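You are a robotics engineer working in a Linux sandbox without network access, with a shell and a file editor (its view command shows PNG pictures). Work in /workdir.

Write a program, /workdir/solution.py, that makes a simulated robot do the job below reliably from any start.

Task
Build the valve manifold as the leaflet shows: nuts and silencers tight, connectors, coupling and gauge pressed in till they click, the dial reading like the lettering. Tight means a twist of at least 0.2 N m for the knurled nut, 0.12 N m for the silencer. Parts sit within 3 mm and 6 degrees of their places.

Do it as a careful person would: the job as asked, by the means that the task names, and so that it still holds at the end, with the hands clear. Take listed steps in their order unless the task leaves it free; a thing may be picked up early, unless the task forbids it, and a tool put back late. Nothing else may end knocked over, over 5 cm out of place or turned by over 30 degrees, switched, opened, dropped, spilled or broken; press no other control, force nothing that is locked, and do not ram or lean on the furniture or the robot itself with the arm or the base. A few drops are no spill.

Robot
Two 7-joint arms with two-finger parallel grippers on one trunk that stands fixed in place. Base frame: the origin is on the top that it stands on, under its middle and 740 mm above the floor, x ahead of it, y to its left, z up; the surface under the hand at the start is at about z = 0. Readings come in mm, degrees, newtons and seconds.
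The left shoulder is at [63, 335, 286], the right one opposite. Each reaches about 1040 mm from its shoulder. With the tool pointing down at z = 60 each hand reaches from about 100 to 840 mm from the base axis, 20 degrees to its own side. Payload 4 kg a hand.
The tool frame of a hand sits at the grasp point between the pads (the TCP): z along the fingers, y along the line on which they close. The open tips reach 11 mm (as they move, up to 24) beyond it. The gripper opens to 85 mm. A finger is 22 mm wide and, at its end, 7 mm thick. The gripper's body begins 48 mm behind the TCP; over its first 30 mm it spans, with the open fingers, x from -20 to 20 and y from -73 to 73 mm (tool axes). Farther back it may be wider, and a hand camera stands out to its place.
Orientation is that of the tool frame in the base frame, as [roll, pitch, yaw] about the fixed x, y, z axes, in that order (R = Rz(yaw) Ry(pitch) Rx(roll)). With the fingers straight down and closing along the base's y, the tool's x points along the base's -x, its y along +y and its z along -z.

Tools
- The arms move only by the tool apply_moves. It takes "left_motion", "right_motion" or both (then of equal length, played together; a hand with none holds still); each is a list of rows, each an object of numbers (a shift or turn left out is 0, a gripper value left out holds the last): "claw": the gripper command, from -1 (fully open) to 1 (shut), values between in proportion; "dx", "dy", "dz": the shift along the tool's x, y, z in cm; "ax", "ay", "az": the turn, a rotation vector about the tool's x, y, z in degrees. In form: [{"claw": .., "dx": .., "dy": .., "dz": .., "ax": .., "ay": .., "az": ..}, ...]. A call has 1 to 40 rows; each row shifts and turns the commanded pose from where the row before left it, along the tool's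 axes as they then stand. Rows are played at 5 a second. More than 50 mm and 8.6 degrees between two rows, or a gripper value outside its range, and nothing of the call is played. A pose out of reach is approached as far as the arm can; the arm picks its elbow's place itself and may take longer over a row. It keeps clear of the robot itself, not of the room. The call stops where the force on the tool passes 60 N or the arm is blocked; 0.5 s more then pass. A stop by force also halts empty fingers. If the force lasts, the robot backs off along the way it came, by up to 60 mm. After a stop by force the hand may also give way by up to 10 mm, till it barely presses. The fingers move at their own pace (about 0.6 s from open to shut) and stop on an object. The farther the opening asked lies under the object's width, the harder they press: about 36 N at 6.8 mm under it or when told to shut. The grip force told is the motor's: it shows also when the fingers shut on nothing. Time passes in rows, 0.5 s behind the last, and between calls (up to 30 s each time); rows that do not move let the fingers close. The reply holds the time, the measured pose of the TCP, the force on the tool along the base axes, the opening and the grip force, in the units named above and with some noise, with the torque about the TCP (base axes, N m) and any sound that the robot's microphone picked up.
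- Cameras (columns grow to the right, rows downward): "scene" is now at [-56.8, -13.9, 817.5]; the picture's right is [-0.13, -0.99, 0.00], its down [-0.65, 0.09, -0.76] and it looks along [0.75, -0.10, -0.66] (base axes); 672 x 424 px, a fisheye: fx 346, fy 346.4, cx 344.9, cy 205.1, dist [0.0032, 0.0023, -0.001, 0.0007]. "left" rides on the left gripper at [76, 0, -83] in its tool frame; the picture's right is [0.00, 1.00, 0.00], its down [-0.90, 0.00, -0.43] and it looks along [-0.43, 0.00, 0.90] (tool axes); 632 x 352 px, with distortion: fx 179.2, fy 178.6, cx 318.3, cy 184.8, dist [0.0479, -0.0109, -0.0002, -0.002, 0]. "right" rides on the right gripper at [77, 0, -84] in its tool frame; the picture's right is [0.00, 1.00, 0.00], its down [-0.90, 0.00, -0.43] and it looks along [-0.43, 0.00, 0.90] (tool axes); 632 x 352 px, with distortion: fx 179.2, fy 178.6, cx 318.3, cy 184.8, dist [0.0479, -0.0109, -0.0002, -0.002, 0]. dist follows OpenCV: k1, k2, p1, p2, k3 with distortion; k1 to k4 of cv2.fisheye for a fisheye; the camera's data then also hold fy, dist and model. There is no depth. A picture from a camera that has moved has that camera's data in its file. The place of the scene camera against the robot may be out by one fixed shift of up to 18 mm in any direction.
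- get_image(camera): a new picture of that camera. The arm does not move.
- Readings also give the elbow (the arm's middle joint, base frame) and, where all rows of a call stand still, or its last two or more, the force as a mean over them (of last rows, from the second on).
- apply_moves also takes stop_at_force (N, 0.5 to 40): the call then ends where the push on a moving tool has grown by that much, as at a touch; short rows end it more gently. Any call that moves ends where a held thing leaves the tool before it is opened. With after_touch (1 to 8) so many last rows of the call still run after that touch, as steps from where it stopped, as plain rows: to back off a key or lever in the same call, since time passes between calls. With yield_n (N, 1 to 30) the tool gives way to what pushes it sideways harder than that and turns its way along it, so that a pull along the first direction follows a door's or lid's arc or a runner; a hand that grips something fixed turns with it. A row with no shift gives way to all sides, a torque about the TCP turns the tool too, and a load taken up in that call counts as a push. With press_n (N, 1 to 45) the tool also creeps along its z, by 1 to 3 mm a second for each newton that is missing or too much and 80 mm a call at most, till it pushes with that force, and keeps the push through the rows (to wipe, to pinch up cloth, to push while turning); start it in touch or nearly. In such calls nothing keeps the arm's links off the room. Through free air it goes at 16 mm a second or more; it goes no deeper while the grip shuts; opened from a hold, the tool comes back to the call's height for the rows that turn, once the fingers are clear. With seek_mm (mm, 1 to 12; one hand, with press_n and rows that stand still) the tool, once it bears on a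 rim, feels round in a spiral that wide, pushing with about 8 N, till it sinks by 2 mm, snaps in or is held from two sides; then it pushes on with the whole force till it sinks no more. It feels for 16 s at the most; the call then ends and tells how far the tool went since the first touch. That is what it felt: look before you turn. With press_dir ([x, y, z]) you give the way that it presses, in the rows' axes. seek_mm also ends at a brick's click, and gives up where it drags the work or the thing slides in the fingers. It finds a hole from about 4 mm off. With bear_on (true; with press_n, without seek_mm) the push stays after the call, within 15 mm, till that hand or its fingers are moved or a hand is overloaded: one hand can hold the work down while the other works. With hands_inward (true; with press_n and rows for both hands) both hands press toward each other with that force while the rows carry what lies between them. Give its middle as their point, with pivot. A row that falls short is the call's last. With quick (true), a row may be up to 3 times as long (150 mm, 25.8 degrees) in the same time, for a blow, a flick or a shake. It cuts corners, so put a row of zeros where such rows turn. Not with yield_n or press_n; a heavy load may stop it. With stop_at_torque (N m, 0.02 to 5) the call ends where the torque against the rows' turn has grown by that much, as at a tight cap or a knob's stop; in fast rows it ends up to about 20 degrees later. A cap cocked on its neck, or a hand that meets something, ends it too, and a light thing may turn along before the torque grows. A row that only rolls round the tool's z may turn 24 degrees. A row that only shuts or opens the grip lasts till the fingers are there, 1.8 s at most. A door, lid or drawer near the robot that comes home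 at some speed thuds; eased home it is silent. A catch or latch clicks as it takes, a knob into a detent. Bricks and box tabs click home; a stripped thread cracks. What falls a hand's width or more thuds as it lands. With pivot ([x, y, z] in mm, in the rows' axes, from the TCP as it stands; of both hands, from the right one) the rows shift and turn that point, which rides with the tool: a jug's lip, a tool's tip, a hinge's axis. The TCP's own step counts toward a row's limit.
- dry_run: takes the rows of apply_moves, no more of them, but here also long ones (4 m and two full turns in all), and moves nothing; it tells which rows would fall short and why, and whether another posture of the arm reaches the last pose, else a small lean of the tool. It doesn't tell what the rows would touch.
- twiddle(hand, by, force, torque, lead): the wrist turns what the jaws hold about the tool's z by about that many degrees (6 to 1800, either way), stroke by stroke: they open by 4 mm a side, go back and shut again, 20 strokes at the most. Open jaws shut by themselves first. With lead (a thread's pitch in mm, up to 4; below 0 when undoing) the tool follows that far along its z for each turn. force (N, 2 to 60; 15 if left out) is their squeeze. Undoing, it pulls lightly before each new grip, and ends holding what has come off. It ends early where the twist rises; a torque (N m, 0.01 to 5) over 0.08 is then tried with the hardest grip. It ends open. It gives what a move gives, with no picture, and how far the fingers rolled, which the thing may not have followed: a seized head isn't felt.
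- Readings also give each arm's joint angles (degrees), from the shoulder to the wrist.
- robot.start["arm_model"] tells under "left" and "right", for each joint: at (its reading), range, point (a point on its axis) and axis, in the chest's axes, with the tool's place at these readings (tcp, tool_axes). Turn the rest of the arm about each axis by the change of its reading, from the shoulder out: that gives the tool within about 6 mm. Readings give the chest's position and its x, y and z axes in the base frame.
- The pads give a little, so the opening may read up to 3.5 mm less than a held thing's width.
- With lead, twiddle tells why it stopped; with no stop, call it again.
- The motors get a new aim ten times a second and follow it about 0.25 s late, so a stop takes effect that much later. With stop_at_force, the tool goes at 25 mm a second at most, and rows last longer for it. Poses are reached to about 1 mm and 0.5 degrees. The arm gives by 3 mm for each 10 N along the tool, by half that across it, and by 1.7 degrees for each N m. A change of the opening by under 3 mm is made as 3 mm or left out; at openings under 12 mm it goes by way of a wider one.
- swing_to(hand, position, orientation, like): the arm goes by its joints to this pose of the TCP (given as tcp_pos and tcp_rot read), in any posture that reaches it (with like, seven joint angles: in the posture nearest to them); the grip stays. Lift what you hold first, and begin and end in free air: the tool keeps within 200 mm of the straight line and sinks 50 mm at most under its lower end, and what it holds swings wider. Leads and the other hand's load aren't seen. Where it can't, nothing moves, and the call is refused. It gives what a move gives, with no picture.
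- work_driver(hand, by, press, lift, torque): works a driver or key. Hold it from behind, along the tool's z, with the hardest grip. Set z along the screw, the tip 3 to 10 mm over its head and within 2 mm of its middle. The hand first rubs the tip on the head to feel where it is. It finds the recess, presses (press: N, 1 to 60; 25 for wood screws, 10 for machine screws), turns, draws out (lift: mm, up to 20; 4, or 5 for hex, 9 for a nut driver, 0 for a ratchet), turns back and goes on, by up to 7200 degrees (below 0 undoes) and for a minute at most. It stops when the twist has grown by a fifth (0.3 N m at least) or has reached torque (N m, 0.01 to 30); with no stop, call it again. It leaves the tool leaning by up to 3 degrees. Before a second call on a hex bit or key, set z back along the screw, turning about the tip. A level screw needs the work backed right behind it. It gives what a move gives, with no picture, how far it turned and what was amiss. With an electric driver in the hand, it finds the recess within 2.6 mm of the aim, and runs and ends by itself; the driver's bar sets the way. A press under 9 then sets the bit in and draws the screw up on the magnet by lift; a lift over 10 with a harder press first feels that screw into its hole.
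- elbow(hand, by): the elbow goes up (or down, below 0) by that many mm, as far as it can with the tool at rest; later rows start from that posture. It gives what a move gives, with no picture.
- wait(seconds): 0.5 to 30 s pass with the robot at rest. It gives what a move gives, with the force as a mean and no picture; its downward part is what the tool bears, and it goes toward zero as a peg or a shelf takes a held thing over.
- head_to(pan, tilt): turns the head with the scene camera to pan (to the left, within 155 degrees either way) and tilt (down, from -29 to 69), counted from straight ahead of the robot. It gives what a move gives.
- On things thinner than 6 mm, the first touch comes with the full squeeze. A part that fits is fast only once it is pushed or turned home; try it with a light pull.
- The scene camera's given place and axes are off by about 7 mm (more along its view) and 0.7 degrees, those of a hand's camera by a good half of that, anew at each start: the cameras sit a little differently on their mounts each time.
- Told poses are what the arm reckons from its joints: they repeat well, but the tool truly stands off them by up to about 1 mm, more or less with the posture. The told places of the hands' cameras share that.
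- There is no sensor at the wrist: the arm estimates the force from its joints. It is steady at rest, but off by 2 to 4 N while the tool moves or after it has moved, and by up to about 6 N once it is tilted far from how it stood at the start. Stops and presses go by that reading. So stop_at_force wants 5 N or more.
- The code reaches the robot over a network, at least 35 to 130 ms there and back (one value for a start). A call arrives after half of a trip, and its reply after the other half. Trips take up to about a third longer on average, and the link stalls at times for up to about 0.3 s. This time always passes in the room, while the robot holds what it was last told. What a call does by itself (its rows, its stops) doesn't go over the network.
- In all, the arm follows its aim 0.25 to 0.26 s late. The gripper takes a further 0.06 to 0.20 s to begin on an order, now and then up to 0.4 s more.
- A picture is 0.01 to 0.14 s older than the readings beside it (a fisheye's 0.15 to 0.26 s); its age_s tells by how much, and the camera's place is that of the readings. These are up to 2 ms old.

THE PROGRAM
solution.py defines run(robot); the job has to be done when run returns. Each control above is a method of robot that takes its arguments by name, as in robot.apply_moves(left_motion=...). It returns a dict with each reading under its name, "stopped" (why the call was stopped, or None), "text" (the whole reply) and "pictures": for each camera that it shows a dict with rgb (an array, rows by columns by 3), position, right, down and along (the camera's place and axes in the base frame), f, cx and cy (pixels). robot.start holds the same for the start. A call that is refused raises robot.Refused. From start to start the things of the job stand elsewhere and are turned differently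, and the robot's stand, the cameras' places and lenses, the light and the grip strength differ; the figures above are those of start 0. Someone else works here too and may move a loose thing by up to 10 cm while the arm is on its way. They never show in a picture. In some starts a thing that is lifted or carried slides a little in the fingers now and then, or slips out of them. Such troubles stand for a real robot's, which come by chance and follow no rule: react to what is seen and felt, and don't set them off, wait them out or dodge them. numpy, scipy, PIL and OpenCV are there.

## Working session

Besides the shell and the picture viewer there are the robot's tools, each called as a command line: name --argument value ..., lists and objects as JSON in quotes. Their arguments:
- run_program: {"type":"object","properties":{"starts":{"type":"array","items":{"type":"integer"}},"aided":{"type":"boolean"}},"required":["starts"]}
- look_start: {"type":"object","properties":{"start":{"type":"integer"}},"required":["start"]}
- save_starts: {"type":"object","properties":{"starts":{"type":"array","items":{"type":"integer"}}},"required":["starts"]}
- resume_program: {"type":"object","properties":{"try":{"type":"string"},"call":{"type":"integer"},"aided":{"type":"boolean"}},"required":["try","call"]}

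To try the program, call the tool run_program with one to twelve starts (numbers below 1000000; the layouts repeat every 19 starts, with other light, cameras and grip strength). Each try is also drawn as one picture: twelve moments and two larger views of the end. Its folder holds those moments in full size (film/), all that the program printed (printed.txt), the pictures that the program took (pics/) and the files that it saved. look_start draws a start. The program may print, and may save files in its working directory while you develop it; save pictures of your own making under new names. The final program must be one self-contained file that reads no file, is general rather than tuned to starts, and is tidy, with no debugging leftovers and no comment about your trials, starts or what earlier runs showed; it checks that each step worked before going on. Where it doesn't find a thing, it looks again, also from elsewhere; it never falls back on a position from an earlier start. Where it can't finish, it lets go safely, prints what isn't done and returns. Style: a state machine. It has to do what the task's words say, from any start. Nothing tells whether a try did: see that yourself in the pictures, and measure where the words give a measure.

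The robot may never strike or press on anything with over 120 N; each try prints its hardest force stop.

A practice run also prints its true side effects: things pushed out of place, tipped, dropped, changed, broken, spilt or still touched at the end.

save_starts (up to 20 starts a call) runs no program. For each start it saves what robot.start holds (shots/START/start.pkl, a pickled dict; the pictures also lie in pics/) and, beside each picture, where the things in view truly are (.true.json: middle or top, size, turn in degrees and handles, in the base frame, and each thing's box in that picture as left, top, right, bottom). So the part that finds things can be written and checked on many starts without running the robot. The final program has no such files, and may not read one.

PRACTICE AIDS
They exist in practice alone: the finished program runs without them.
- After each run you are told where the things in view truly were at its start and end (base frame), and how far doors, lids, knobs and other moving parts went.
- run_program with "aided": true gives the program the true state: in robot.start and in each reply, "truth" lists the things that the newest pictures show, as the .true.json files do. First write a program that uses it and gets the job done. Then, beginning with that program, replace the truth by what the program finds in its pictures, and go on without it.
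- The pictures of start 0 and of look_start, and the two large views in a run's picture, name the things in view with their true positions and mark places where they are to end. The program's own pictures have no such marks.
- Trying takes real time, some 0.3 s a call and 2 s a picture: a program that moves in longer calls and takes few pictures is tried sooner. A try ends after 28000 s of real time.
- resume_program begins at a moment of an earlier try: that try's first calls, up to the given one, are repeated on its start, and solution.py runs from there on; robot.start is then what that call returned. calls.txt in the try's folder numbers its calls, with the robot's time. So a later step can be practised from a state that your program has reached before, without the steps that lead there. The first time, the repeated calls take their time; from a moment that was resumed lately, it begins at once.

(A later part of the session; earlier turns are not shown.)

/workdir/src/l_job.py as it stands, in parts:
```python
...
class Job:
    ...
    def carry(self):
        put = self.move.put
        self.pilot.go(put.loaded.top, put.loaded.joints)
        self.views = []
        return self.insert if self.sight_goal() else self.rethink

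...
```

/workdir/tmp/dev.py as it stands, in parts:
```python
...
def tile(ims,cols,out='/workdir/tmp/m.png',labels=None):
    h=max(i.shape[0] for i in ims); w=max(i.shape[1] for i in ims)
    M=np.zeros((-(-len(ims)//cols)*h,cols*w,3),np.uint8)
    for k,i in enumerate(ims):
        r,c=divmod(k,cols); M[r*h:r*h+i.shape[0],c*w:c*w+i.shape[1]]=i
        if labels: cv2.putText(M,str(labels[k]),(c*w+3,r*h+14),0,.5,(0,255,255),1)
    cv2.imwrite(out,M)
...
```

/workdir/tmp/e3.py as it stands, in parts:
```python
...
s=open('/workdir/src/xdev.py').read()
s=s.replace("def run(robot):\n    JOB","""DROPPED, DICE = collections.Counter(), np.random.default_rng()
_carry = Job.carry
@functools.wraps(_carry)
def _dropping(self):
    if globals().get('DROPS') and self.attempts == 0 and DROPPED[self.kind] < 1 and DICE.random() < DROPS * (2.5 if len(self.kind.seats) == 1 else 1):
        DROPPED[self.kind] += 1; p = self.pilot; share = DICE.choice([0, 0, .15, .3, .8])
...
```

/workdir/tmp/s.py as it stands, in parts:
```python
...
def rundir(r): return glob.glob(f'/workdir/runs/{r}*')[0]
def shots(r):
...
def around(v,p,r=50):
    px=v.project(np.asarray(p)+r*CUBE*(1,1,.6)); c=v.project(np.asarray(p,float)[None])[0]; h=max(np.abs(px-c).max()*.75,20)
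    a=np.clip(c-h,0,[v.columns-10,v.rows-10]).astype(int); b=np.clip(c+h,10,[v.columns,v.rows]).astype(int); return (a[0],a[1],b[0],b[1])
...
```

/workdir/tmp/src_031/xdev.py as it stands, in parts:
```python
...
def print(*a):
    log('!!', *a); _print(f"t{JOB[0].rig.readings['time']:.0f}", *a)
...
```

```bash
cd /workdir; cat src/g_kinds.py; grep -n "def right_way_up" -A28 src/k_scout.py; grep -n "^NUT\b\|^SEAL\b" -A6 src/b_models.py
```

```text
# ---------------------------------------------------------------------------
# The kinds of parts: how they lie, how they are held, where they belong
# ---------------------------------------------------------------------------

SIDES = [sign * axis for axis in np.eye(3) for sign in (1, -1)]
RIGHT, LEFT, BACK, FRONT, TOP, BOTTOM = SIDES
ROLLS = [turn(2, a) for a in range(0, 360, 15)]


def tipped(degrees):
    """The direction that is up in a round part whose axis leans by this angle."""
    return turn(0, -degrees)[:3, 2]


class Grip:
    """The pads close along an axis of the part, on faces that overlap within a box."""

    def __init__(self, axis, x, y, z, cost=0.):
        self.axis, self.cost = axis, cost
        self.low, self.high = vec(x, y, z).T
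        self.width = (self.high - self.low)[axis]


class Place:
    """Where a part can stand on a fixture (or, with no base, on the table); a stud or hole guides it over the depth."""

    def __init__(self, base, local, depth=0.):
        self.base, self.local, self.depth = base, local, depth


class Thread:
    """A part touches its thread at a height over its seat; it is tightened with the torque."""

    def __init__(self, height, lead, torque):
        self.height, self.lead, self.torque = height, lead, torque


class Kind:
    """rests are the directions that are up when the part lies still.

    twins are turns that leave it the same; decoy is one that leaves it the same but for its pins.
    """

    def __init__(self, name, shape, grips, rests, pockets, seats, twins=(HERE,), thread=None, clicks=False, decoy=None):
        self.name, self.shape, self.grips, self.rests, self.decoy = name, shape, grips, rests, decoy
        self.pockets, self.seats, self.twins, self.thread, self.clicks = pockets, seats, twins, thread, clicks
        self.is_round = len(twins) >= len(ROLLS)

    def telling(self):
        """The colours of the small features, which tell one way of lying from another."""
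        _, _, areas, colours = self.shape.skin
        return [c for c in ('brass', 'blue') if 0 < areas[colours == c].sum() < .15 * areas.sum()]

    def lying(self, up, yaw=0., level=0.):
        """The pose in which the part touches a level with this direction up and its middle over the origin."""
        T = turn(2, yaw) @ pose(R=aligning(up, UP))
        x, y, _ = carry(T, self.shape.middle)
        return moved(T, (-x, -y, level - carry(T, self.shape.corners)[:, 2].min()))

    def rests_at(self, T):
        if self.is_round:
            return any(abs(tilt(T) - angle_between(up, UP)) < 1 for up in self.rests)
        return any(angle_between(T[2, :3], up) < 1 for up in self.rests)

    def ways_to_lie(self, step, level=0.):
        """Poses for every rest, and for ways to lean, at yaws this step apart."""
        others = [tipped(a) for a in (0, 25, 50, 130, 155, 180)] if self.is_round else SIDES
        ups = self.rests + [up for up in others if all(angle_between(up, rest) > 5 for rest in self.rests)]
        steps = [360 if self.is_round and abs(up[2]) > .99 else step for up in ups]
        return [[self.lying(up, yaw, level) for yaw in range(0, 360, step)] for up, step in zip(ups, steps)]


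def places(base, xs, y, z, depth=0.):
    return [Place(base, shift(x, y, z), depth) for x in xs]


def on_studs(z):
    return places(PLATE, STUDS, 22, z, STUD_TOP - z)


def either_way_up(twins, height):
    return twins + [shift(z=height) @ FLIPPED @ twin for twin in twins]


SILENCERS = Kind('silencer', SILENCER,
                 [Grip(0, (-11.4, 11.4), (-1, 1), (0, 10.7)), Grip(2, (-4, 4), (-4, 4), (-8, 35.6), 30)],
                 [tipped(102)], places(FITTING_TRAY, COLUMNS[:2], 33.5, TRAY_TOP, 8),
                 places(PLATE, (-110.7, 110.7), 30, PLATE_TOP, 8), ROLLS, Thread(6, 1.4, .2))
SEALS = Kind('seal plate', SEAL,
             [Grip(0, (-16, 16), (-18, 18), (0, 4)), Grip(1, (-13, 13), (-21, 21), (0, 4))],
             [TOP, BOTTOM], places(VALVE_TRAY, COLUMNS, -98.7, 29), on_studs(PLATE_TOP), either_way_up([HERE], 4))
BODIES = Kind('valve body', BODY,
              [Grip(0, (-16, 16), (-21, 21), (0, 22)), Grip(1, (-4, 4), (-31, 21), (7, 15), 20),
               Grip(2, (-16, 16), (-21, 9), (0, 22))],
              [TOP, RIGHT, LEFT, FRONT, tipped(169)], places(VALVE_TRAY, COLUMNS, -18.5, TRAY_TOP), on_studs(32),
              decoy=shift(z=22) @ turn(1, 180))
COILS = Kind('coil', COIL,
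             [Grip(0, (-15, 15), (-16, 18), (0, 31.6)), Grip(1, (-13, 13), (-50, 20), (0, 12), 20),
              Grip(2, (-15, 15), (-18, 20), (0, 31.6))],
             [TOP, RIGHT, LEFT, FRONT], places(VALVE_TRAY, COLUMNS, 89.4, TRAY_TOP), on_studs(54))
NUTS = Kind('knurled nut', NUT, [Grip(0, (-12.5, 12.5), (-1, 1), (0, 13)), Grip(2, (-9, 9), (-9, 9), (0, 13))],
            [TOP, tipped(90)], places(FITTING_TRAY, COLUMNS, -103.3, TRAY_TOP), on_studs(85.6),
            either_way_up(ROLLS, 13), Thread(6.3, 1., .3))
CONNECTORS = Kind('connector', CONNECTOR,
                  [Grip(0, (-12, 12), (-11, 11), (1, 25)), Grip(1, (-5, 5), (-25.6, 12), (9, 19), 10),
                   Grip(2, (-7, 7), (-2, 2), (-9, 27), 40)],
                  [RIGHT, LEFT, FRONT], places(FITTING_TRAY, COLUMNS, -30.3, TRAY_TOP, 9),
                  places(PLATE, STUDS, -14, 66, 9), clicks=True, decoy=shift(z=26) @ turn(1, 180))
GAUGES = Kind('gauge', GAUGE, [Grip(0, (-20, 20), (-1, 1), (7, 24)), Grip(2, (-3, 3), (-3, 3), (-14, 25.5), 30)],
              [tipped(90), BOTTOM], places(FITTING_TRAY, [0], 97.5, TRAY_TOP, 14),
              places(PLATE, [-105], -30, PLATE_TOP, 14), ROLLS, clicks=True)
COUPLINGS = Kind('coupling', COUPLING,
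                 [Grip(0, (-9.4, 9.4), (-1, 1), (0, 20)), Grip(2, (-4, 4), (-4, 4), (-13, 24), 30)],
                 [tipped(90), BOTTOM], places(FITTING_TRAY, COLUMNS[2:], 33.5, TRAY_TOP, 13),
                 places(PLATE, [105], -30, PLATE_TOP, 13), ROLLS, clicks=True)
KINDS = (SILENCERS, SEALS, BODIES, COILS, NUTS, CONNECTORS, GAUGES, COUPLINGS)
106:    def right_way_up(self, part, T, view):
107-        """The pose, or its decoy once the views of the part's pins speak for that on the whole."""
108-        if part.kind.decoy is None:
109-            return T
110-        poses = T, T @ part.kind.decoy
111-        faith = part.faith + pins_lead(view, part.kind.shape, poses, self.bench.bodies(part))
112-        part.faith = abs(faith)
113-        return T if faith >= 0 else poses[1]
114-
115-    def take_stock(self, views, centre, half, seats=()):
116-        """Adds the missing parts that the views show: in pockets, on some seats, or lying about the centre."""
117-        bench = self.bench
118-        for kind in bench.missing():
119-            for place in kind.pockets + [seat for seat in seats if seat in kind.seats]:
120-                if kind in bench.missing() and bench.is_free(place):
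121-                    sighting = self.standing(kind, place, bench.pose(place), views)
122-                    if sighting and not self.is_upset(kind, sighting, views):
123-                        bench.add(Part(kind, place), sighting.pose, place)
124-        for least_match, level in itertools.product((.6, 0.), (0., (TRAY_TOP + PLATE_TOP) / 2)):
125-            self.find_loose(views, vec(*centre[:2], level), half, least_match)
126-
127-    def find_loose(self, views, centre, half, least_match):
128-        bench, found = self.bench, []
129-        backdrops = [Backdrop(view, bench.bodies()) for view in views if bench.missing()]
130-        for kind in dict.fromkeys(bench.missing()):
131-            poses = [moved(T, centre) for poses in kind.ways_to_lie(45) for T in poses]
132-            for T in best_places(backdrops, kind.shape, poses, half, 4, bench.missing().count(kind) + 2):
133-                spot = self.spot(kind, T, views)
134-                found += [(spot.identify(), kind)] if spot.views and not bench.is_misleading(spot.point) else []
34:SEAL = Shape([block((-16, 16), (-21, 21), (0, 4), 'red', corner=3)],
35-             [disc(side @ shift(0, y, 2), d, 'none') for side in (shift(z=2), shift(z=2) @ FLIPPED)
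36-              for y, d in ((0, 11.2), (-13, 6), (13, 6))], spacing=2)
37-BODY = Shape([block((-16, 16), (-21, 21), (0, 22), 'blue', corner=1),
38-              rod(22, 28.5, 2, 'metal', shift(0, 13), 8), rod(21, 31, 5, 'brass', shift(z=11.3) @ FORWARD, 12)],
39-             [hole(0, 0, 22, 12.4), disc(FLIPPED, 12)], spacing=2)
40-COIL = Shape([block((-15, 15), (-18, 20), (0, 31.6), 'black', corner=3),
--
43:NUT = Shape([rod(0, 13, 12.8, 'metal')], [hole(0, 0, 13, 9.7), disc(FLIPPED, 9.6)], spacing=2)
44-CONNECTOR = Shape([block((-12, 12), (-12, 12), (0, 26), 'grey', corner=1.5, bevel=.8),
45-                   rod(12, 16, 5.5, 'black', shift(z=14) @ FORWARD, 12),
46-                   rod(16, 25.6, 7.4, 'black', shift(z=14) @ FORWARD, 12),
47-                   rod(26, 27, 3, 'brass', sides=12)]
48-                  + [rod(-9, 0, 2, 'brass', shift(x), 8) for x in (-6, 6)], spacing=2)
49-SILENCER = Shape([rod(0, 10.7, 11.3, 'brass'), turned([(10.7, 9.8), (35.6, 5.5)], 'bronze'), rod(-8, 0, 5, 'brass')],
```

```bash
cd /workdir; cat src/i_planner.py src/g_plan.py
```

```text
# ---------------------------------------------------------------------------
# Holds, and the choice of one that serves to take a part up and to put it down
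# ---------------------------------------------------------------------------

OPENINGS = ((14, 0), (10, 6), (7, 14))
DEPTHS = (-7, -4, -1.5, .5, 2.5, 4.5, 6.5, 8.5, 10.5, 13, 16)
SIDESTEPS = (0, 3.5, -3.5, 7, -7, 10, -10)
ARM_CHANGE = 30.


class Hold:
    """The tool's pose in a part's frame; a straight hold has the tool's z down the part's axis."""

    def __init__(self, shape, tool, width, cost=0., is_straight=False):
        self.shape, self.tool, self.width, self.cost, self.is_straight = shape, tool, width, cost, is_straight
        self.lean = math.degrees(math.acos(min(max(-tool[2, 2], -1.), 1.)))

    def is_possible(self):
        return self.shape.distance(carry(self.tool, finger_points(round(self.width + 8)))).min() > 1

    def at(self, tool):
        """The same grip with the tool elsewhere on the part."""
        off_axis = math.hypot(*carry(tool, (0, 0, tip_reach(self.width) - 4))[:2])
        is_straight = self.is_straight and off_axis < 2.5 and abs(tool[2, 2]) > .99
        return Hold(self.shape, tool, self.width, self.cost, is_straight)

    def load(self):
        """Balls, in the tool frame, that hold the fingers and the part."""
        part = [(*carry(inverse(self.tool), solid.middle), .8 * solid.radius) for solid in self.shape.solids]
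        return np.r_[finger_balls(round(self.width)), part]


@functools.lru_cache(maxsize=None)
def holds_of(kind):
    holds = []
    for grip in kind.grips:
        axis, middle = np.eye(3)[grip.axis], (grip.low + grip.high) / 2
        face = np.array(list(itertools.product(np.linspace(-.47, .47, 11), repeat=3))) * (grip.high - grip.low)
        face = np.unique(face * (1 - axis), axis=0)
        angles = range(0, 360, 15)
        if kind.is_round:
            angles = [0] if grip.axis == 2 else [*range(0, 181, 15), 4]
        options = []
        for sign, angle in itertools.product((1, -1), angles):
            z = rotation(angle * axis) @ (RIGHT if grip.axis == 2 else BOTTOM)
            R = np.c_[np.cross(sign * axis, z), sign * axis, z]
            x, _, along = (face @ R).T
            for side, tip in itertools.product(SIDESTEPS, along.max() - vec(*DEPTHS)):
                covered = (np.abs(x - side) < PAD_HALF - 1.5) & (along < tip - .5) & (along > tip - PAD_LENGTH + 4)
                if covered.any():
                    lever = np.linalg.norm(middle + face[covered].mean(0) - kind.shape.middle)
                    cost = grip.cost + .5 * abs(side) + .4 * lever + 25 * (angle == 4)
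                    cost += 2 * max(along[covered].min() + 6 - tip, 0)
                    tool = pose(middle + R @ vec(side, 0, tip - tip_reach(grip.width)), R)
                    options.append((covered.mean(), tool, cost, grip.axis != 2 and angle < 5 and side == 0))
        most = max(share for share, *_ in options)
        holds += [Hold(kind.shape, tool, grip.width, cost + 30 * (1 - share / most), is_straight)
                  for share, tool, cost, is_straight in options if share > .25 * most]
    return holds


class Stance:
    """A hold at a pose of the part, with the ways for the empty and the loaded hand and the free roll of the tool."""

    def __init__(self, place, T, hold, opening, empty, loaded, arc):
        self.place, self.pose, self.hold, self.tool = place, T, hold, T @ hold.tool
        self.opening, self.empty, self.loaded, self.arc = opening, empty, loaded, arc


class Stances:
    """A table of costs for holds at options (place, pose, cost); guessed at first, and worked out on demand."""

    def __init__(self, space, holds, options, turning=False):
        self.space, self.holds, self.options, self.turning, self.known = space, holds, options, turning, {}
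        tools = np.array([T for _, T, _ in options]) @ np.array([hold.tool for hold in holds])[:, None]
        lean = np.degrees(np.arccos(np.clip(-tools[..., 2, 2], -1, 1)))
        slant = np.degrees(np.arcsin(np.minimum(np.abs(tools[..., 2, 1]), 1)))
        reach = np.linalg.norm(tools[..., :3, 3] - WRIST * tools[..., :3, 2] - SHOULDERS[space.arm], axis=-1)
        width, tip = np.array([[hold.width, tip_reach(hold.width)] for hold in holds]).T[..., None]
        lowest = (tools[..., 2, 3] + tip * tools[..., 2, 2] - PAD_HALF * np.abs(tools[..., 2, 0])
                  - (width / 2 + 7) * np.abs(tools[..., 2, 1]))
        lowest -= [space.level(T[:3, 3]) if place.depth else 0. for place, T, _ in options]
        costs = (.2 * lean + .5 * np.maximum(lean - 45, 0) + slant + .15 * np.maximum(np.abs(reach - 480) - 180, 0)
                 + [cost for _, _, cost in options])
        self.costs = np.where((lean < 69) & (slant < 31) & (reach > 251) & (reach < 727) & (lowest > 0), costs, np.inf)

    def settle(self, h):
        """The cost and the stance for the cheapest option of a hold; None if it has just turned out impossible."""
        k = self.costs[h].argmin()
        if (h, k) not in self.known:
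            cost, self.known[h, k] = self.examine(self.holds[h], *self.options[k][:2])
            self.costs[h, k] += cost
        return self.known[h, k] and (self.costs[h, k], self.known[h, k])

    def examine(self, hold, place, T):
        tool, space, impossible = T @ hold.tool, self.space, (np.inf, None)
        under = space.room(tool, hold.width, 0.) if joints_for(space.arm, tool) is not None else 0.
        joints = under > (1.8 if self.turning else .3) and hold.is_possible and space.postures([tool])
        if not joints:
            return impossible
        cost, opening = min((cost + 10 * (ROOM - room), hold.width + play) if room > .4 else (np.inf, 0)
                            for play, cost in OPENINGS if hold.width + play < FULL_OPENING
                            for room in [space.room(tool, hold.width + play)])
        if not opening or space.room(tool, opening, 0.) < .2:
            return impossible
        arc = space.free_arc(tool, hold.width + 8) if self.turning else (0, FULL_STROKE)
        if arc[1] < 48:
            return impossible
        directions = along_pads(tool)
        fingers, part = carry(tool, finger_points(round(hold.width))), carry(T, hold.shape.points)
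        empty = space.way(tool, carry(tool, finger_points(round(opening))), directions, 0.)
        if place.depth:
            loaded = empty and space.way(tool, fingers, [UP], place.depth, part[:, 2].min())
        else:
            loaded = empty and space.way(tool, np.r_[fingers, part], [UP] + directions, 0.)
        if not loaded or not space.reaches(empty.joints):
            return impossible
        cost += 3 * max(2.5 - under, 0) + .8 * (25 - space.arm_clearance(joints, limit=25.))
        cost += (FULL_STROKE - arc[1] + arc[0]) / 6 + 10 * sum(1 - way.direction[2] for way in (empty, loaded))
        return cost + .02 * travel(empty.joints, space.joints), Stance(place, T, hold, opening, empty, loaded, arc)


def cheapest(tables, limit=np.inf):
    """The cost of the best hold that serves in all the tables, and its stance in each; None if over the limit."""
    own = np.array([hold.cost for hold in tables[0].holds])
    best, patience, totals = None, 6000, own + sum(table.costs.min(1) for table in tables)
    while patience and totals.min() < limit:
        h = totals.argmin()
        settled = list(itertools.takewhile(bool, (table.settle(h) for table in tables)))
        totals[h] = own[h] + sum(table.costs[h].min() for table in tables)
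        if len(settled) == len(tables):
            costs, stances = zip(*settled)
            if own[h] + sum(costs) < limit:
                limit, patience = own[h] + sum(costs), min(patience, 30 if tables[-1].turning else 150)
                best = (limit, *stances)
        patience -= 1
    return best


class Move:
    """One arm takes a part up at one stance and puts it down at another; with no opening it drags the part."""

    def __init__(self, arm, cost, take, put):
        self.arm, self.cost, self.take, self.put = arm, cost, take, put


class Planner:
    """Plans the next move of a part toward one of the seats. A source is a place with the part's pose there."""

    def __init__(self, bench, spaces, kind, seats):
        self.bench, self.spaces, self.kind, self.seats = bench, spaces, kind, seats

    def best(self, stage, sources, limit=np.inf):
        """The best move of a stage with any arm; the first arm is preferred."""
        move = None
        for extra, arm in zip((0., ARM_CHANGE), self.spaces):
            plan = stage(self, arm, sources, limit - extra)
            if plan:
                move = Move(arm, plan[0] + extra, *plan[1:])
                limit = move.cost
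        return move

    def taking(self, arm, holds, sources, twins=None):
        twins = twins or self.kind.twins
        options = [(place, T @ twin, 10. * (twin[2, 2] < 0)) for place, T in sources for twin in twins]
        return Stances(self.spaces[arm], holds, options)

    def putting(self, arm, holds, places):
        """Stances at the places; a gauge on its seat has to read one way, and a guided part may fall a little."""
        options, kind = [], self.kind
        for place in places:
            rolls = ROLLS if kind.is_round and place not in GAUGES.seats else [HERE]
            drops = (0., 3.5) if place.depth and (place in kind.pockets or kind is SEALS) else [0.]
            options += [(place, moved(self.bench.pose(place), drop * UP) @ roll, 4 * drop)
                        for roll in rolls for drop in drops]
        turning = bool(kind.thread) and places[0] in kind.seats and holds[0].is_straight
        return Stances(self.spaces[arm], holds, options, turning)

    def seating(self, arm, holds, sources, limit):
        twins = None
        if self.kind is GAUGES:
            holds = [hold for hold in holds if unit(carry(hold.tool, CAMERA) - DIAL * UP)[2] > .4]
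            holds, twins = [hold.at(roll @ hold.tool) for hold in holds for roll in ROLLS], [HERE]
        return cheapest([self.taking(arm, holds, sources, twins), self.putting(arm, holds, self.seats)], limit)

    def to_seat(self, arm, sources, limit):
        fastened = self.kind.thread or self.kind.clicks
        return self.seating(arm, [h for h in holds_of(self.kind) if h.is_straight or not fastened], sources, limit)

    def to_seat_leaning(self, arm, sources, limit):
        most = 31 if self.kind.clicks else 61 if self.kind.thread else 0
        holds = [hold for hold in holds_of(self.kind) if not hold.is_straight and hold.lean < most]
        return self.seating(arm, holds, sources, limit) if holds else None

    def in_place(self, arm, sources, limit):
        """A new grip on a part that stands on its seat, for fastening it."""
        place, _ = sources[0]
        holds = [hold for hold in holds_of(self.kind) if hold.is_straight or self.kind.clicks and hold.lean < 31]
        if self.kind is GAUGES:
            holds = [hold.at(roll @ hold.tool) for hold in holds for roll in ROLLS]
        plan = cheapest([self.putting(arm, holds, [place])], limit)
        return plan and (*plan, plan[1])

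    def to_pocket(self, arm, sources, limit):
        holds, pockets = holds_of(self.kind), [pocket for pocket in self.kind.pockets if self.is_clear(arm, pocket)]
        if not pockets or sources[0][0] in self.kind.pockets:
            return None
        return cheapest([self.taking(arm, holds, sources), self.putting(arm, holds, pockets)], limit)

    def to_rest(self, arm, sources, limit):
        """To a rest on the table from which the part goes on well."""
        holds, best = holds_of(self.kind), None
        taking = self.taking(arm, holds, sources)
        for up in self.kind.rests if np.isfinite(taking.costs).any() else []:
            rests = self.rests(arm, up)
            for _ in range(4):
                if not rests or not cheapest([taking, self.putting(arm, holds, rests)], limit):
                    break
                onward = [(rest, rest.local) for rest in rests]
                onward = self.best(Planner.to_seat, onward, limit) or self.best(Planner.to_pocket, onward, limit)
                if not onward:
                    break
                plan = cheapest([taking, self.putting(arm, holds, [onward.take.place])], limit - onward.cost)
                if plan:
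                    limit = plan[0] + onward.cost
                    best = (limit, *plan[1:])
                    break
                rests.remove(onward.take.place)
        return best

    def to_the_open(self, arm, sources, limit):
        holds, rests = holds_of(self.kind), [rest for up in self.kind.rests for rest in self.rests(arm, up)]
        rests = [rest for rest in rests if gap(rest.local, sources[0][1])[0] > 60]
        return rests and cheapest([self.taking(arm, holds, sources), self.putting(arm, holds, rests)], limit)

    def by_dragging(self, arm, sources, limit):
        """Shut fingers bear on a part that can't be gripped, and draw it away from what it lies against."""
        (place, T), space, shape = sources[0], self.spaces[arm], self.kind.shape
        skin, points = carry(T, shape.skin[0]), carry(T, shape.points) + ROOM * UP
        top, least = skin[skin[:, 2] > skin[:, 2].max() - 1.5].mean(0), space.clearance(as_balls(points), 1.) - 1
        options = []
        for by in (carry(turn(2, a), (45, 0, 0)) for a in range(0, 360, 20)):
            if all(space.clearance(as_balls(points + share * by), least) >= least for share in (.1, .2, .4, .7, 1)):
                cost = 3 * (40 - space.clearance(as_balls(points + by), 40., -100.))
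                options += [(cost + abs(pitch), by, down(yaw, pitch))
                            for yaw in range(0, 360, 30) for pitch in (0, -15, -30, -45, 15, 30)]
        for cost, by, tool in sorted(options, key=lambda option: option[0]) if not place.depth else []:
            tips = carry(tool, finger_points(0))
            tool = moved(tool, top - tips[tips[:, 2] < tips[:, 2].min() + .5].mean(0))
            if cost < limit and all(space.room(moved(tool, share * by), 0, 0.) > .8 for share in (0, .3, .6, 1)):
                hold, ends = Hold(shape, inverse(T) @ tool, 0.), (tool, moved(tool, by))
                ways = [space.way(end, carry(end, finger_points(0)), along_pads(end), 0.) for end in ends]
                if all(ways) and space.postures(ends):
                    return (cost, *(Stance(place, end @ inverse(hold.tool), hold, 0., way, way, None)
                                    for end, way in zip(ends, ways)))
        return None

    def place_for(self, arm, hold, in_pocket):
        """A stance for a part that is held already: at a seat if that can be, else at a pocket or on the table."""
        unturned = Hold(hold.shape, hold.tool, hold.width)
        choices = [(hold, self.seats), (unturned, self.seats * (hold.lean < 35 or not self.kind.clicks)),
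                   (hold, [pocket for pocket in self.kind.pockets if in_pocket and self.is_clear(arm, pocket)]),
                   (hold, [rest for up in self.kind.rests for rest in self.rests(arm, up)])]
        for held, places in choices[not hold.is_straight:]:
            plan = places and cheapest([self.putting(arm, [held], places)])
            if plan:
                return plan[1]
        return None

    def is_clear(self, arm, place):
        """Whether nothing lies in the way of a part at this place."""
        points = carry(self.bench.pose(place), self.kind.shape.points) + (place.depth + 4) * UP
        return self.bench.is_free(place) and self.spaces[arm].clearance(as_balls(points), 2.) >= 2

    def rests(self, arm, up):
        return [Place(None, moved(self.kind.lying(up, yaw), spot))
                for spot in self.open_spots(arm) for yaw in range(0, 360, 30)]

    def open_spots(self, arm):
        """Points of the table between the fixtures and the robot that have much room around them."""
        corners = [carry(self.bench.places[f], f.corners) for f in (*WORK, LEAFLET)]
        hull = cv2.convexHull(np.concatenate(corners + [TRUNK.corners])[:, :2].astype(np.float32))
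        spots, chosen = [], []
        for x, y in itertools.product(range(120, 800, 20), range(-700, 700, 20)):
            reach = math.hypot(x - SHOULDERS[arm][0], y - SHOULDERS[arm][1])
            if 220 < reach < 640 and cv2.pointPolygonTest(hull, (x, y), True) > 40:
                room = self.spaces[arm].clearance(vec((x, y, 10, 0)), 110., -200.)
                away = np.linalg.norm(self.bench.pose(self.kind.pockets[0])[:2, 3] - (x, y))
                spots.append((room - .05 * abs(reach - 420) - .04 * away, room, vec(x, y, 0)))
        for _, room, spot in sorted(spots, key=lambda spot: -spot[0]):
            if room > 45 and all(np.linalg.norm(spot - other) > 100 for other in chosen):
                chosen.append(spot)
        return chosen[:2]


STAGES = (Planner.to_seat, Planner.to_pocket, Planner.to_seat_leaning, Planner.to_rest, Planner.to_the_open,
          Planner.by_dragging)


# ---------------------------------------------------------------------------
# Free space: postures, views and ways through the air
# ---------------------------------------------------------------------------

SAFE_LEVEL, WORK_MARGIN, ROOM, STROKE_STEP, FULL_STROKE = 122., 18., 3.5, 12, 168
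VIEW_LEANS = ((0, 10), (0, 25), (15, 20), (30, 15), (-20, 10), (-35, 5), (-30, 20))


def down(yaw=0., pitch=0.):
    """The fingers pointing down, leaning toward the yaw by the pitch; the camera is on the other side."""
    return turn(2, yaw) @ turn(1, 180 - pitch)


def as_balls(points, radius=0.):
    return np.c_[points, np.full(len(points), radius)]


def travel(a, b):
    return float(np.abs(a - b).max())


def along_pads(tool):
    """Directions in which a hand can leave what lies between its pads, the steepest first."""
    steepest = unit(UP - tool[2, 1] * tool[:3, 1])
    return [steepest, unit(steepest - tool[:3, 2]), -tool[:3, 2]]


class Way:
    """From a tool pose along a direction to a bend, and on to a top where the hand is over everything."""

    def __init__(self, direction, bend, top, joints):
        self.direction, self.bend, self.top, self.joints = direction, bend, top, joints


class Obstacles:
    """The table with the robot's trunk and some bodies on it."""

    def __init__(self, bodies):
        self.bodies = list(bodies) + [(TRUNK, HERE)]
        self.frames = [inverse(T) for _, T in self.bodies]
        self.middles = np.array([carry(T, shape.middle) for shape, T in self.bodies])
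        self.radii = np.array([shape.radius for shape, _ in self.bodies])

    def clearance(self, balls, limit, floor=0.):
        """Least distance from the balls to the bodies and to a level, up to the limit."""
        centres, radii = balls[:, :3], balls[:, 3]
        least = min(limit, (centres[:, 2] - radii).min() - floor)
        boxed = np.clip(self.middles, centres.min(0), centres.max(0))
        for i in np.flatnonzero(np.linalg.norm(boxed - self.middles, axis=1) < self.radii + radii.max() + limit):
            shape, local = self.bodies[i][0], carry(self.frames[i], centres)
            near = np.maximum(shape.low - local, local - shape.high).max(1) - radii < least
            if near.any():
                least = min(least, (shape.distance(local[near]) - radii[near]).min())
        return least

    def level(self, point):
        """Height of the plate or tray under a point, else that of the table."""
        above = vec(point[0], point[1], 500)
        drops = [shape.solids[0].entry(carry(T, above), -UP[None])[0]
                 for (shape, _), T in zip(self.bodies, self.frames) if shape in WORK]
        return 500 - min(drops + [500.])


class Space(Obstacles):
    """What one arm has to keep clear of."""

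    def __init__(self, arm, bodies, other_arm, joints, refused=()):
        super().__init__(bodies)
        self.arm, self.other_arm, self.joints, self.tried = arm, other_arm, joints, []
        self.refused = [T for name, T in refused if name == arm]

    def arm_clearance(self, joints, load=None, limit=60., floor=0.):
        """Clearance of links and hand, and of the balls of a load (tool frame), along a list of postures."""
        balls = []
        for q in joints:
            T = forward(self.arm, q)[2]
            balls += [link_balls(self.arm, q)[2:], hand_balls(T)]
            if load is not None:
                balls.append(np.c_[carry(T, load[:, :3]), load[:, 3]])
        balls = np.concatenate(balls)
        apart = np.linalg.norm(balls[:, None, :3] - self.other_arm[:, :3], axis=2) - balls[:, 3:] - self.other_arm[:, 3]
        return min(self.clearance(balls, limit, floor), apart.min() - 15)

    def is_refused(self, T):
        """Whether the arm has failed to get to this pose, or twice to poses with the wrist at this place."""
        near = [P for P in self.refused if np.linalg.norm((T - P)[:3] @ (0, 0, -WRIST, 1)) < 60]
        return len(near) > 1 or any((np.array(gap(T, P)) < (12, 8)).all() for P in near)

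    def reaches(self, joints):
        """Whether there is a way to a posture; it is worked out once for each place of the wrist."""
        wrist = forward(self.arm, joints)[1]
        distance, answer = min(((np.linalg.norm(wrist - point), answer) for point, answer in self.tried),
                               default=(np.inf, None))
        if distance > (60 if answer else 30):
            answer = self.route(joints, finger_balls(45), WORK_MARGIN) is not None
            self.tried.append((wrist, answer))
        return answer

    def postures(self, poses, margin=8., load=None):
        """Joint angles for tool poses that follow one another, or None."""
        if any(self.is_refused(T) for T in poses):
            return None
        for swivel in (0, 25, -25, 50, -50):
            joints = [joints_for(self.arm, T, swivel) for T in poses]
            if any(q is None for q in joints) or len(joints) > 1 and not self.is_steady(joints):
                continue
            if self.arm_clearance(joints, load, margin) >= margin:
                return joints
        return None

    def is_steady(self, joints):
        """Whether the elbow has room: on a straight move it strays, the more so the more the joints have to turn."""
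        most = max(travel(a, b) for a, b in zip(joints, joints[1:]))
        straying, elbows = max(1.9 * most, 40.), [forward(self.arm, q)[0] for q in joints]
        return most < 55 and self.clearance(as_balls(elbows, LINK_RADIUS), straying) >= straying

    def room(self, tool, width, lift=ROOM):
        """The room about the fingers; when lifted, that at their sides."""
        return self.clearance(as_balls(carry(tool, finger_points(round(width))) + lift * UP), ROOM)

    def way(self, tool, points, directions, depth, lowest=np.inf):
        """The way along the first of the directions in which the points come free."""
        balls = hand_balls(tool)
        least = self.clearance(as_balls(points), 1.) - .7
        lowest = min(lowest, points[:, 2].min(), (balls[:, 2] - balls[:, 3]).min())
        inward = unit((SHOULDERS[self.arm] - tool[:3, 3]) * (1, 1, 0))
        for direction, pull in itertools.product(directions, (0, 45)):
            bend = max(45., depth + 12) * direction
            top = bend + max(SAFE_LEVEL - lowest - bend[2], 0.) * UP + pull * inward
            shifts = [k * direction for k in (4, 10, 18, 30, 45)] + [(2 * bend + top) / 3, (bend + 2 * top) / 3]
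            if all(self.clearance(as_balls(points + by), least) >= least for by in shifts):
                joints = self.postures([tool, moved(tool, bend), moved(tool, top)])
                if joints:
                    return Way(direction, moved(tool, bend), moved(tool, top), joints[-1])
        return None

    def free_arc(self, tool, width):
        """How far the tool can roll back and on."""
        arc = [0, 0]
        for end, step in ((1, STROKE_STEP), (0, -STROKE_STEP)):
            while arc[1] - arc[0] < FULL_STROKE and (end or arc[1] >= 48):
                rolls = [tool @ turn(2, arc[end] + k * step) for k in (0, 1)]
                if self.room(rolls[1], width) < ROOM or not self.postures(rolls):
                    break
                arc[end] += step
        return arc

    def viewpoint(self, target, distance, load, margin, unlike=(), obliquity=10.):
        """A tool pose, with its joints, whose camera sees the target: near the present one, unlike some others."""
        options = []
        for yaw, (pitch, slant) in itertools.product(range(0, 360, 30), VIEW_LEANS):
            T = down(yaw, pitch)
            eye = target - distance * (T @ turn(1, -slant))[:3, 2]
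            T = moved(T, eye - T[:3, :3] @ CAMERA)
            joints = joints_for(self.arm, T)
            if joints is not None:
                cost = travel(joints, self.joints) + 2 * abs(pitch) + 4 * abs(abs(pitch + slant) - obliquity)
                cost += sum(max(0., 130 - gap(T, P)[1]) ** 2 / 25 for P in unlike)
                options.append((cost, len(options), T, eye))
        for _, _, T, eye in sorted(options):
            joints = self.postures([T], margin, load)
            if joints and not hidden(eye, target[None], self.bodies, 110.)[0]:
                return T, joints[0]
        return None

    def route(self, goal, load, margin, trail=()):
        """Postures between which the joints can turn evenly, from the present one to the goal; or None."""
        floor = SAFE_LEVEL - 20 - margin
        margin = self.arm_clearance([self.joints, goal], load, margin, floor) - 3

        def is_free(a, b):
            steps = np.linspace(a, b, 2 + int(travel(a, b) / 2.5))
            thirds = [steps[k::3] for k in (1, 0, 2) if k < len(steps)]
            return all(self.arm_clearance(third, load, margin, floor) >= margin for third in thirds)

        if is_free(self.joints, goal):
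            return [goal]
        nodes = [q for q in (*trail, *self.detours(goal)) if q is not None and is_free(q, q)]
        nodes = np.array([self.joints, goal] + nodes)
        costs, free = np.abs(nodes[:, None] - nodes).max(2) + 30, set()
        for _ in range(600):
            lengths, before = dijkstra(costs, indices=0, return_predecessors=True)
            if np.isinf(lengths[1]):
                break
            path = [1]
            while path[0]:
                path.insert(0, before[path[0]])
            for a, b in zip(path, path[1:]):
                if (a, b) not in free and not is_free(nodes[a], nodes[b]):
                    costs[a, b] = costs[b, a] = np.inf
                    break
                free.add((a, b))
            else:
                return list(nodes[path[1:]])
        return None

    def detours(self, goal):
        """Postures beside the direct way: raised, with the fingers down, or drawn in toward the shoulder."""
        for joints in np.linspace(self.joints, goal, 3):
            _, wrist, T = forward(self.arm, joints)
            upright = pose(wrist - WRIST * UP, aligning(T[:3, 2], -UP) @ T[:3, :3])
            for by, tool, swivel in itertools.product((50, 110, 190), (T, upright), (0, 30, -30)):
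                yield joints_for(self.arm, moved(tool, by * UP), swivel)
            for reach, height in itertools.product((400, 300), (250, 330, 420)):
                yield self.drawn_in(joints, reach, height)

    def drawn_in(self, joints, reach, height):
        """The hand pointing down near its shoulder, in the direction in which the wrist lies at these joints."""
        x, y, _ = forward(self.arm, joints)[1] - SHOULDERS[self.arm]
        near = self.outward(math.degrees(math.atan2(y, x)), reach, height)
        return None if near is None else np.r_[near[:6], joints[6]]

    def outward(self, azimuth, reach, height):
        place = SHOULDERS[self.arm] * (1, 1, 0) + carry(turn(2, azimuth), (reach, 0, height))
        return joints_for(self.arm, moved(down(azimuth + 180), place))
```

```bash
cd /workdir; cat > tmp/q1.py <<'E'
exec(open('/workdir/tmp/s.py').read())
S=shots('032_start204')
for i in (133,143,146,148): print(i,[t for t in S[i].raw['truth'] if 'nut' in t['name']][:3])
print([t for t in S[62].raw['truth'] if 'seal' in t['name']])
ims=[]
for i,p in ((133,(213,-340,28)),(143,(231,-353,28)),(142,(231,-353,28)),(141,(231,-353,28)),(144,None),(145,None),(148,(386,-192,92)),(146,(386,-192,92))):
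    v=S[i]
    if p is None: p=carry(v.tools[v.camera],(0,0,16))
    x0,y0,x1,y1=around(v,p,22)
    im=cv2.imread(glob.glob(rundir('032_start204')+'/pics/'+str(v.raw['pic'])+'*.png')[0]) if not isinstance(v.raw['pic'],(dict,np.ndarray)) else None
    print(i,type(v.raw['pic']),x0,y0,x1,y1)
E
python tmp/q1.py; grep -n "def overlay" -A14 tmp/dev.py; grep -n "def tile" -A10 tmp/dev.py; grep -n "def mkview" -A10 tmp/dev.py
```

```text
133 [{'name': 'knurled nut', 'centre': [213.0, -340.0, 29.0], 'size': [25.0, 25.0, 13.0], 'yaw': 178.0, 'tilt': 0, 'foot_top_z': [22.0, 35.0]}, {'name': 'knurled nut', 'centre': [210.0, -401.0, 29.0], 'size': [25.0, 25.0, 13.0], 'yaw': 178.0, 'tilt': 0, 'foot_top_z': [22.0, 35.0]}, {'name': 'knurled nut', 'centre': [208.0, -462.0, 29.0], 'size': [25.0, 25.0, 13.0], 'yaw': 178.0, 'tilt': 0, 'foot_top_z': [22.0, 35.0]}]
143 [{'name': 'knurled nut', 'centre': [231.0, -354.0, 29.0], 'size': [25.0, 25.0, 13.0], 'yaw': 162.0, 'tilt': 180, 'foot_top_z': [22.0, 35.0]}, {'name': 'knurled nut', 'centre': [210.0, -401.0, 29.0], 'size': [25.0, 25.0, 13.0], 'yaw': 178.0, 'tilt': 0, 'foot_top_z': [22.0, 35.0]}, {'name': 'knurled nut', 'centre': [208.0, -462.0, 29.0], 'size': [25.0, 25.0, 13.0], 'yaw': 178.0, 'tilt': 0, 'foot_top_z': [22.0, 35.0]}]
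146 [{'name': 'knurled nut', 'centre': [385.0, -192.0, 93.0], 'size': [25.0, 25.0, 13.0], 'yaw': 101.0, 'tilt': 180, 'foot_top_z': [86.0, 99.0]}, {'name': 'knurled nut', 'centre': [210.0, -401.0, 29.0], 'size': [25.0, 25.0, 13.0], 'yaw': 178.0, 'tilt': 0, 'foot_top_z': [22.0, 35.0]}, {'name': 'knurled nut', 'centre': [208.0, -462.0, 29.0], 'size': [25.0, 25.0, 13.0], 'yaw': 178.0, 'tilt': 0, 'foot_top_z': [22.0, 35.0]}]
148 [{'name': 'knurled nut', 'centre': [385.0, -192.0, 93.0], 'size': [25.0, 25.0, 13.0], 'yaw': 101.0, 'tilt': 180, 'foot_top_z': [86.0, 99.0]}, {'name': 'knurled nut', 'centre': [210.0, -401.0, 29.0], 'size': [25.0, 25.0, 13.0], 'yaw': 178.0, 'tilt': 0, 'foot_top_z': [22.0, 35.0]}, {'name': 'knurled nut', 'centre': [208.0, -462.0, 29.0], 'size': [25.0, 25.0, 13.0], 'yaw': 178.0, 'tilt': 0, 'foot_top_z': [22.0, 35.0]}]
[{'name': 'seal plate', 'centre': [226.0, 188.0, 31.0], 'size': [32.0, 42.0, 4.0], 'yaw': -95.0, 'tilt': 0, 'foot_top_z': [29.0, 33.0]}, {'name': 'seal plate', 'centre': [331.0, -174.0, 30.0], 'size': [32.0, 42.0, 4.0], 'yaw': -19.0, 'tilt': 0, 'foot_top_z': [28.0, 32.0]}, {'name': 'seal plate', 'centre': [295.0, -8.0, 2.0], 'size': [32.0, 42.0, 4.0], 'yaw': 114.0, 'tilt': 180, 'foot_top_z': [0.0, 4.0]}]
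133 <class 'dict'> 292 160 345 214
143 <class 'dict'> 289 159 344 214
142 <class 'dict'> 295 146 339 189
141 <class 'dict'> 284 133 325 174
144 <class 'dict'> 280 180 357 257
145 <class 'dict'> 280 180 357 258
148 <class 'dict'> 291 159 344 212
146 <class 'dict'> 290 159 346 214
19:def overlay(view,bodies,sc=3,box=None,others=(),gain=1.,pad=25,dots=True):
20-    im=view.rgb[:,:,::-1]
21-    if gain!=1: im=(255*(im/255.)**(1/gain)).astype(np.uint8)
22-    pts=[]
23-    for i,(sh,T) in enumerate(bodies):
24-        idx,o=visible_edges(view,sh,T,[b for j,b in enumerate(bodies) if j!=i]+list(others)+view.hands())
25-        pts.append(view.project(carry(T,sh.points[idx])))
26-    pts=np.concatenate(pts) if pts else np.zeros((0,2))
27-    if box=='auto':
28-        if len(pts)==0: box=(0,0,40,40)
29-        else:
30-            a=np.maximum(pts.min(0)-pad,0).astype(int); b=np.minimum(pts.max(0)+pad,[view.columns,view.rows]).astype(int); box=(a[0],a[1],b[0],b[1])
31-    x0,y0,x1,y1=box or (0,0,view.columns,view.rows)
32-    if sc>20: sc=sc/max(x1-x0,y1-y0)
33-    im=cv2.resize(np.ascontiguousarray(im[y0:y1,x0:x1]),None,fx=sc,fy=sc,interpolation=cv2.INTER_CUBIC)
38:def tile(ims,cols,out='/workdir/tmp/m.png',labels=None):
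39-    h=max(i.shape[0] for i in ims); w=max(i.shape[1] for i in ims)
40-    M=np.zeros((-(-len(ims)//cols)*h,cols*w,3),np.uint8)
41-    for k,i in enumerate(ims):
42-        r,c=divmod(k,cols); M[r*h:r*h+i.shape[0],c*w:c*w+i.shape[1]]=i
43-        if labels: cv2.putText(M,str(labels[k]),(c*w+3,r*h+14),0,.5,(0,255,255),1)
44-    cv2.imwrite(out,M)
45-def ortho(view,T,xr,yr,sc,grid=5,gain=1.):
46-    xs=np.arange(xr[0],xr[1],1/sc); ys=np.arange(yr[1],yr[0],-1/sc)
47-    X,Y=np.meshgrid(xs,ys); uv=view.project(carry(T,np.stack([X,Y,0*X],-1))).astype(np.float32)
48-    im=cv2.remap(np.ascontiguousarray(view.rgb[:,:,::-1]),uv[...,0],uv[...,1],cv2.INTER_CUBIC)
7:def mkview(s,mounts):
8-    if 'png' in s['pic'] and 'rgb' not in s['pic']: s['pic']['rgb']=cv2.imdecode(s['pic']['png'],1)
9-    return View(s['cam'],s['pic'],mounts,{a:pose(s[a+'_tcp_pos'],rpy(s[a+'_tcp_rot'])) for a in ARMS},{a:s[a+'_gripper_width'] for a in ARMS},
10-      np.concatenate([link_balls(a,np.array(s[a+'_joint angles'])) for a in ARMS]+[hand_balls(pose(s[a+'_tcp_pos'],rpy(s[a+'_tcp_rot']))) for a in ARMS if a!=s['cam']]))
11-def load(run,mounts=None):
12-    if not os.path.isdir(f'/workdir/runs/{run}'): run=os.path.basename(glob.glob(f'/workdir/runs/{run}_*')[0])
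13-    S=pickle.load(open(f'/workdir/runs/{run}/shots.pkl','rb'))
14-    if mounts is None and os.path.exists(f'/workdir/runs/{run}/extra.pkl'): mounts=pickle.load(open(f'/workdir/runs/{run}/extra.pkl','rb')).get('mounts')
15-    mounts=mounts or {c:np.eye(4) for c in ('left','right','scene')}
16-    V=[mkview(s,mounts) for s in S]
17-    for v,s in zip(V,S): v.tag=s['tag']; v.raw=s
```

```bash
cd /workdir; cat > tmp/q1.py <<'E'
exec(open('/workdir/tmp/s.py').read())
S=shots('032_start204')
ims=[];lab=[]
for i,p,r in ((133,(213,-340,28),22),(143,(231,-353,28),22),(142,(231,-353,28),22),(139,(231,-353,28),22),(144,None,22),(145,None,22),(148,(386,-192,92),22),(146,(386,-192,92),22),(57,(296,-8,2),35),(59,(296,-8,2),35),(61,None,35),(66,None,35)):
    v=S[i]
    if p is None: p=carry(v.tools[v.camera],(0,0,16))
    x0,y0,x1,y1=around(v,p,r)
    ims.append(cv2.resize(np.ascontiguousarray(v.rgb[y0:y1,x0:x1,::-1]),(300,300),interpolation=cv2.INTER_CUBIC)); lab.append(i)
tile(ims,4,labels=lab)
E
python tmp/q1.py
```

```text
(no output)
```

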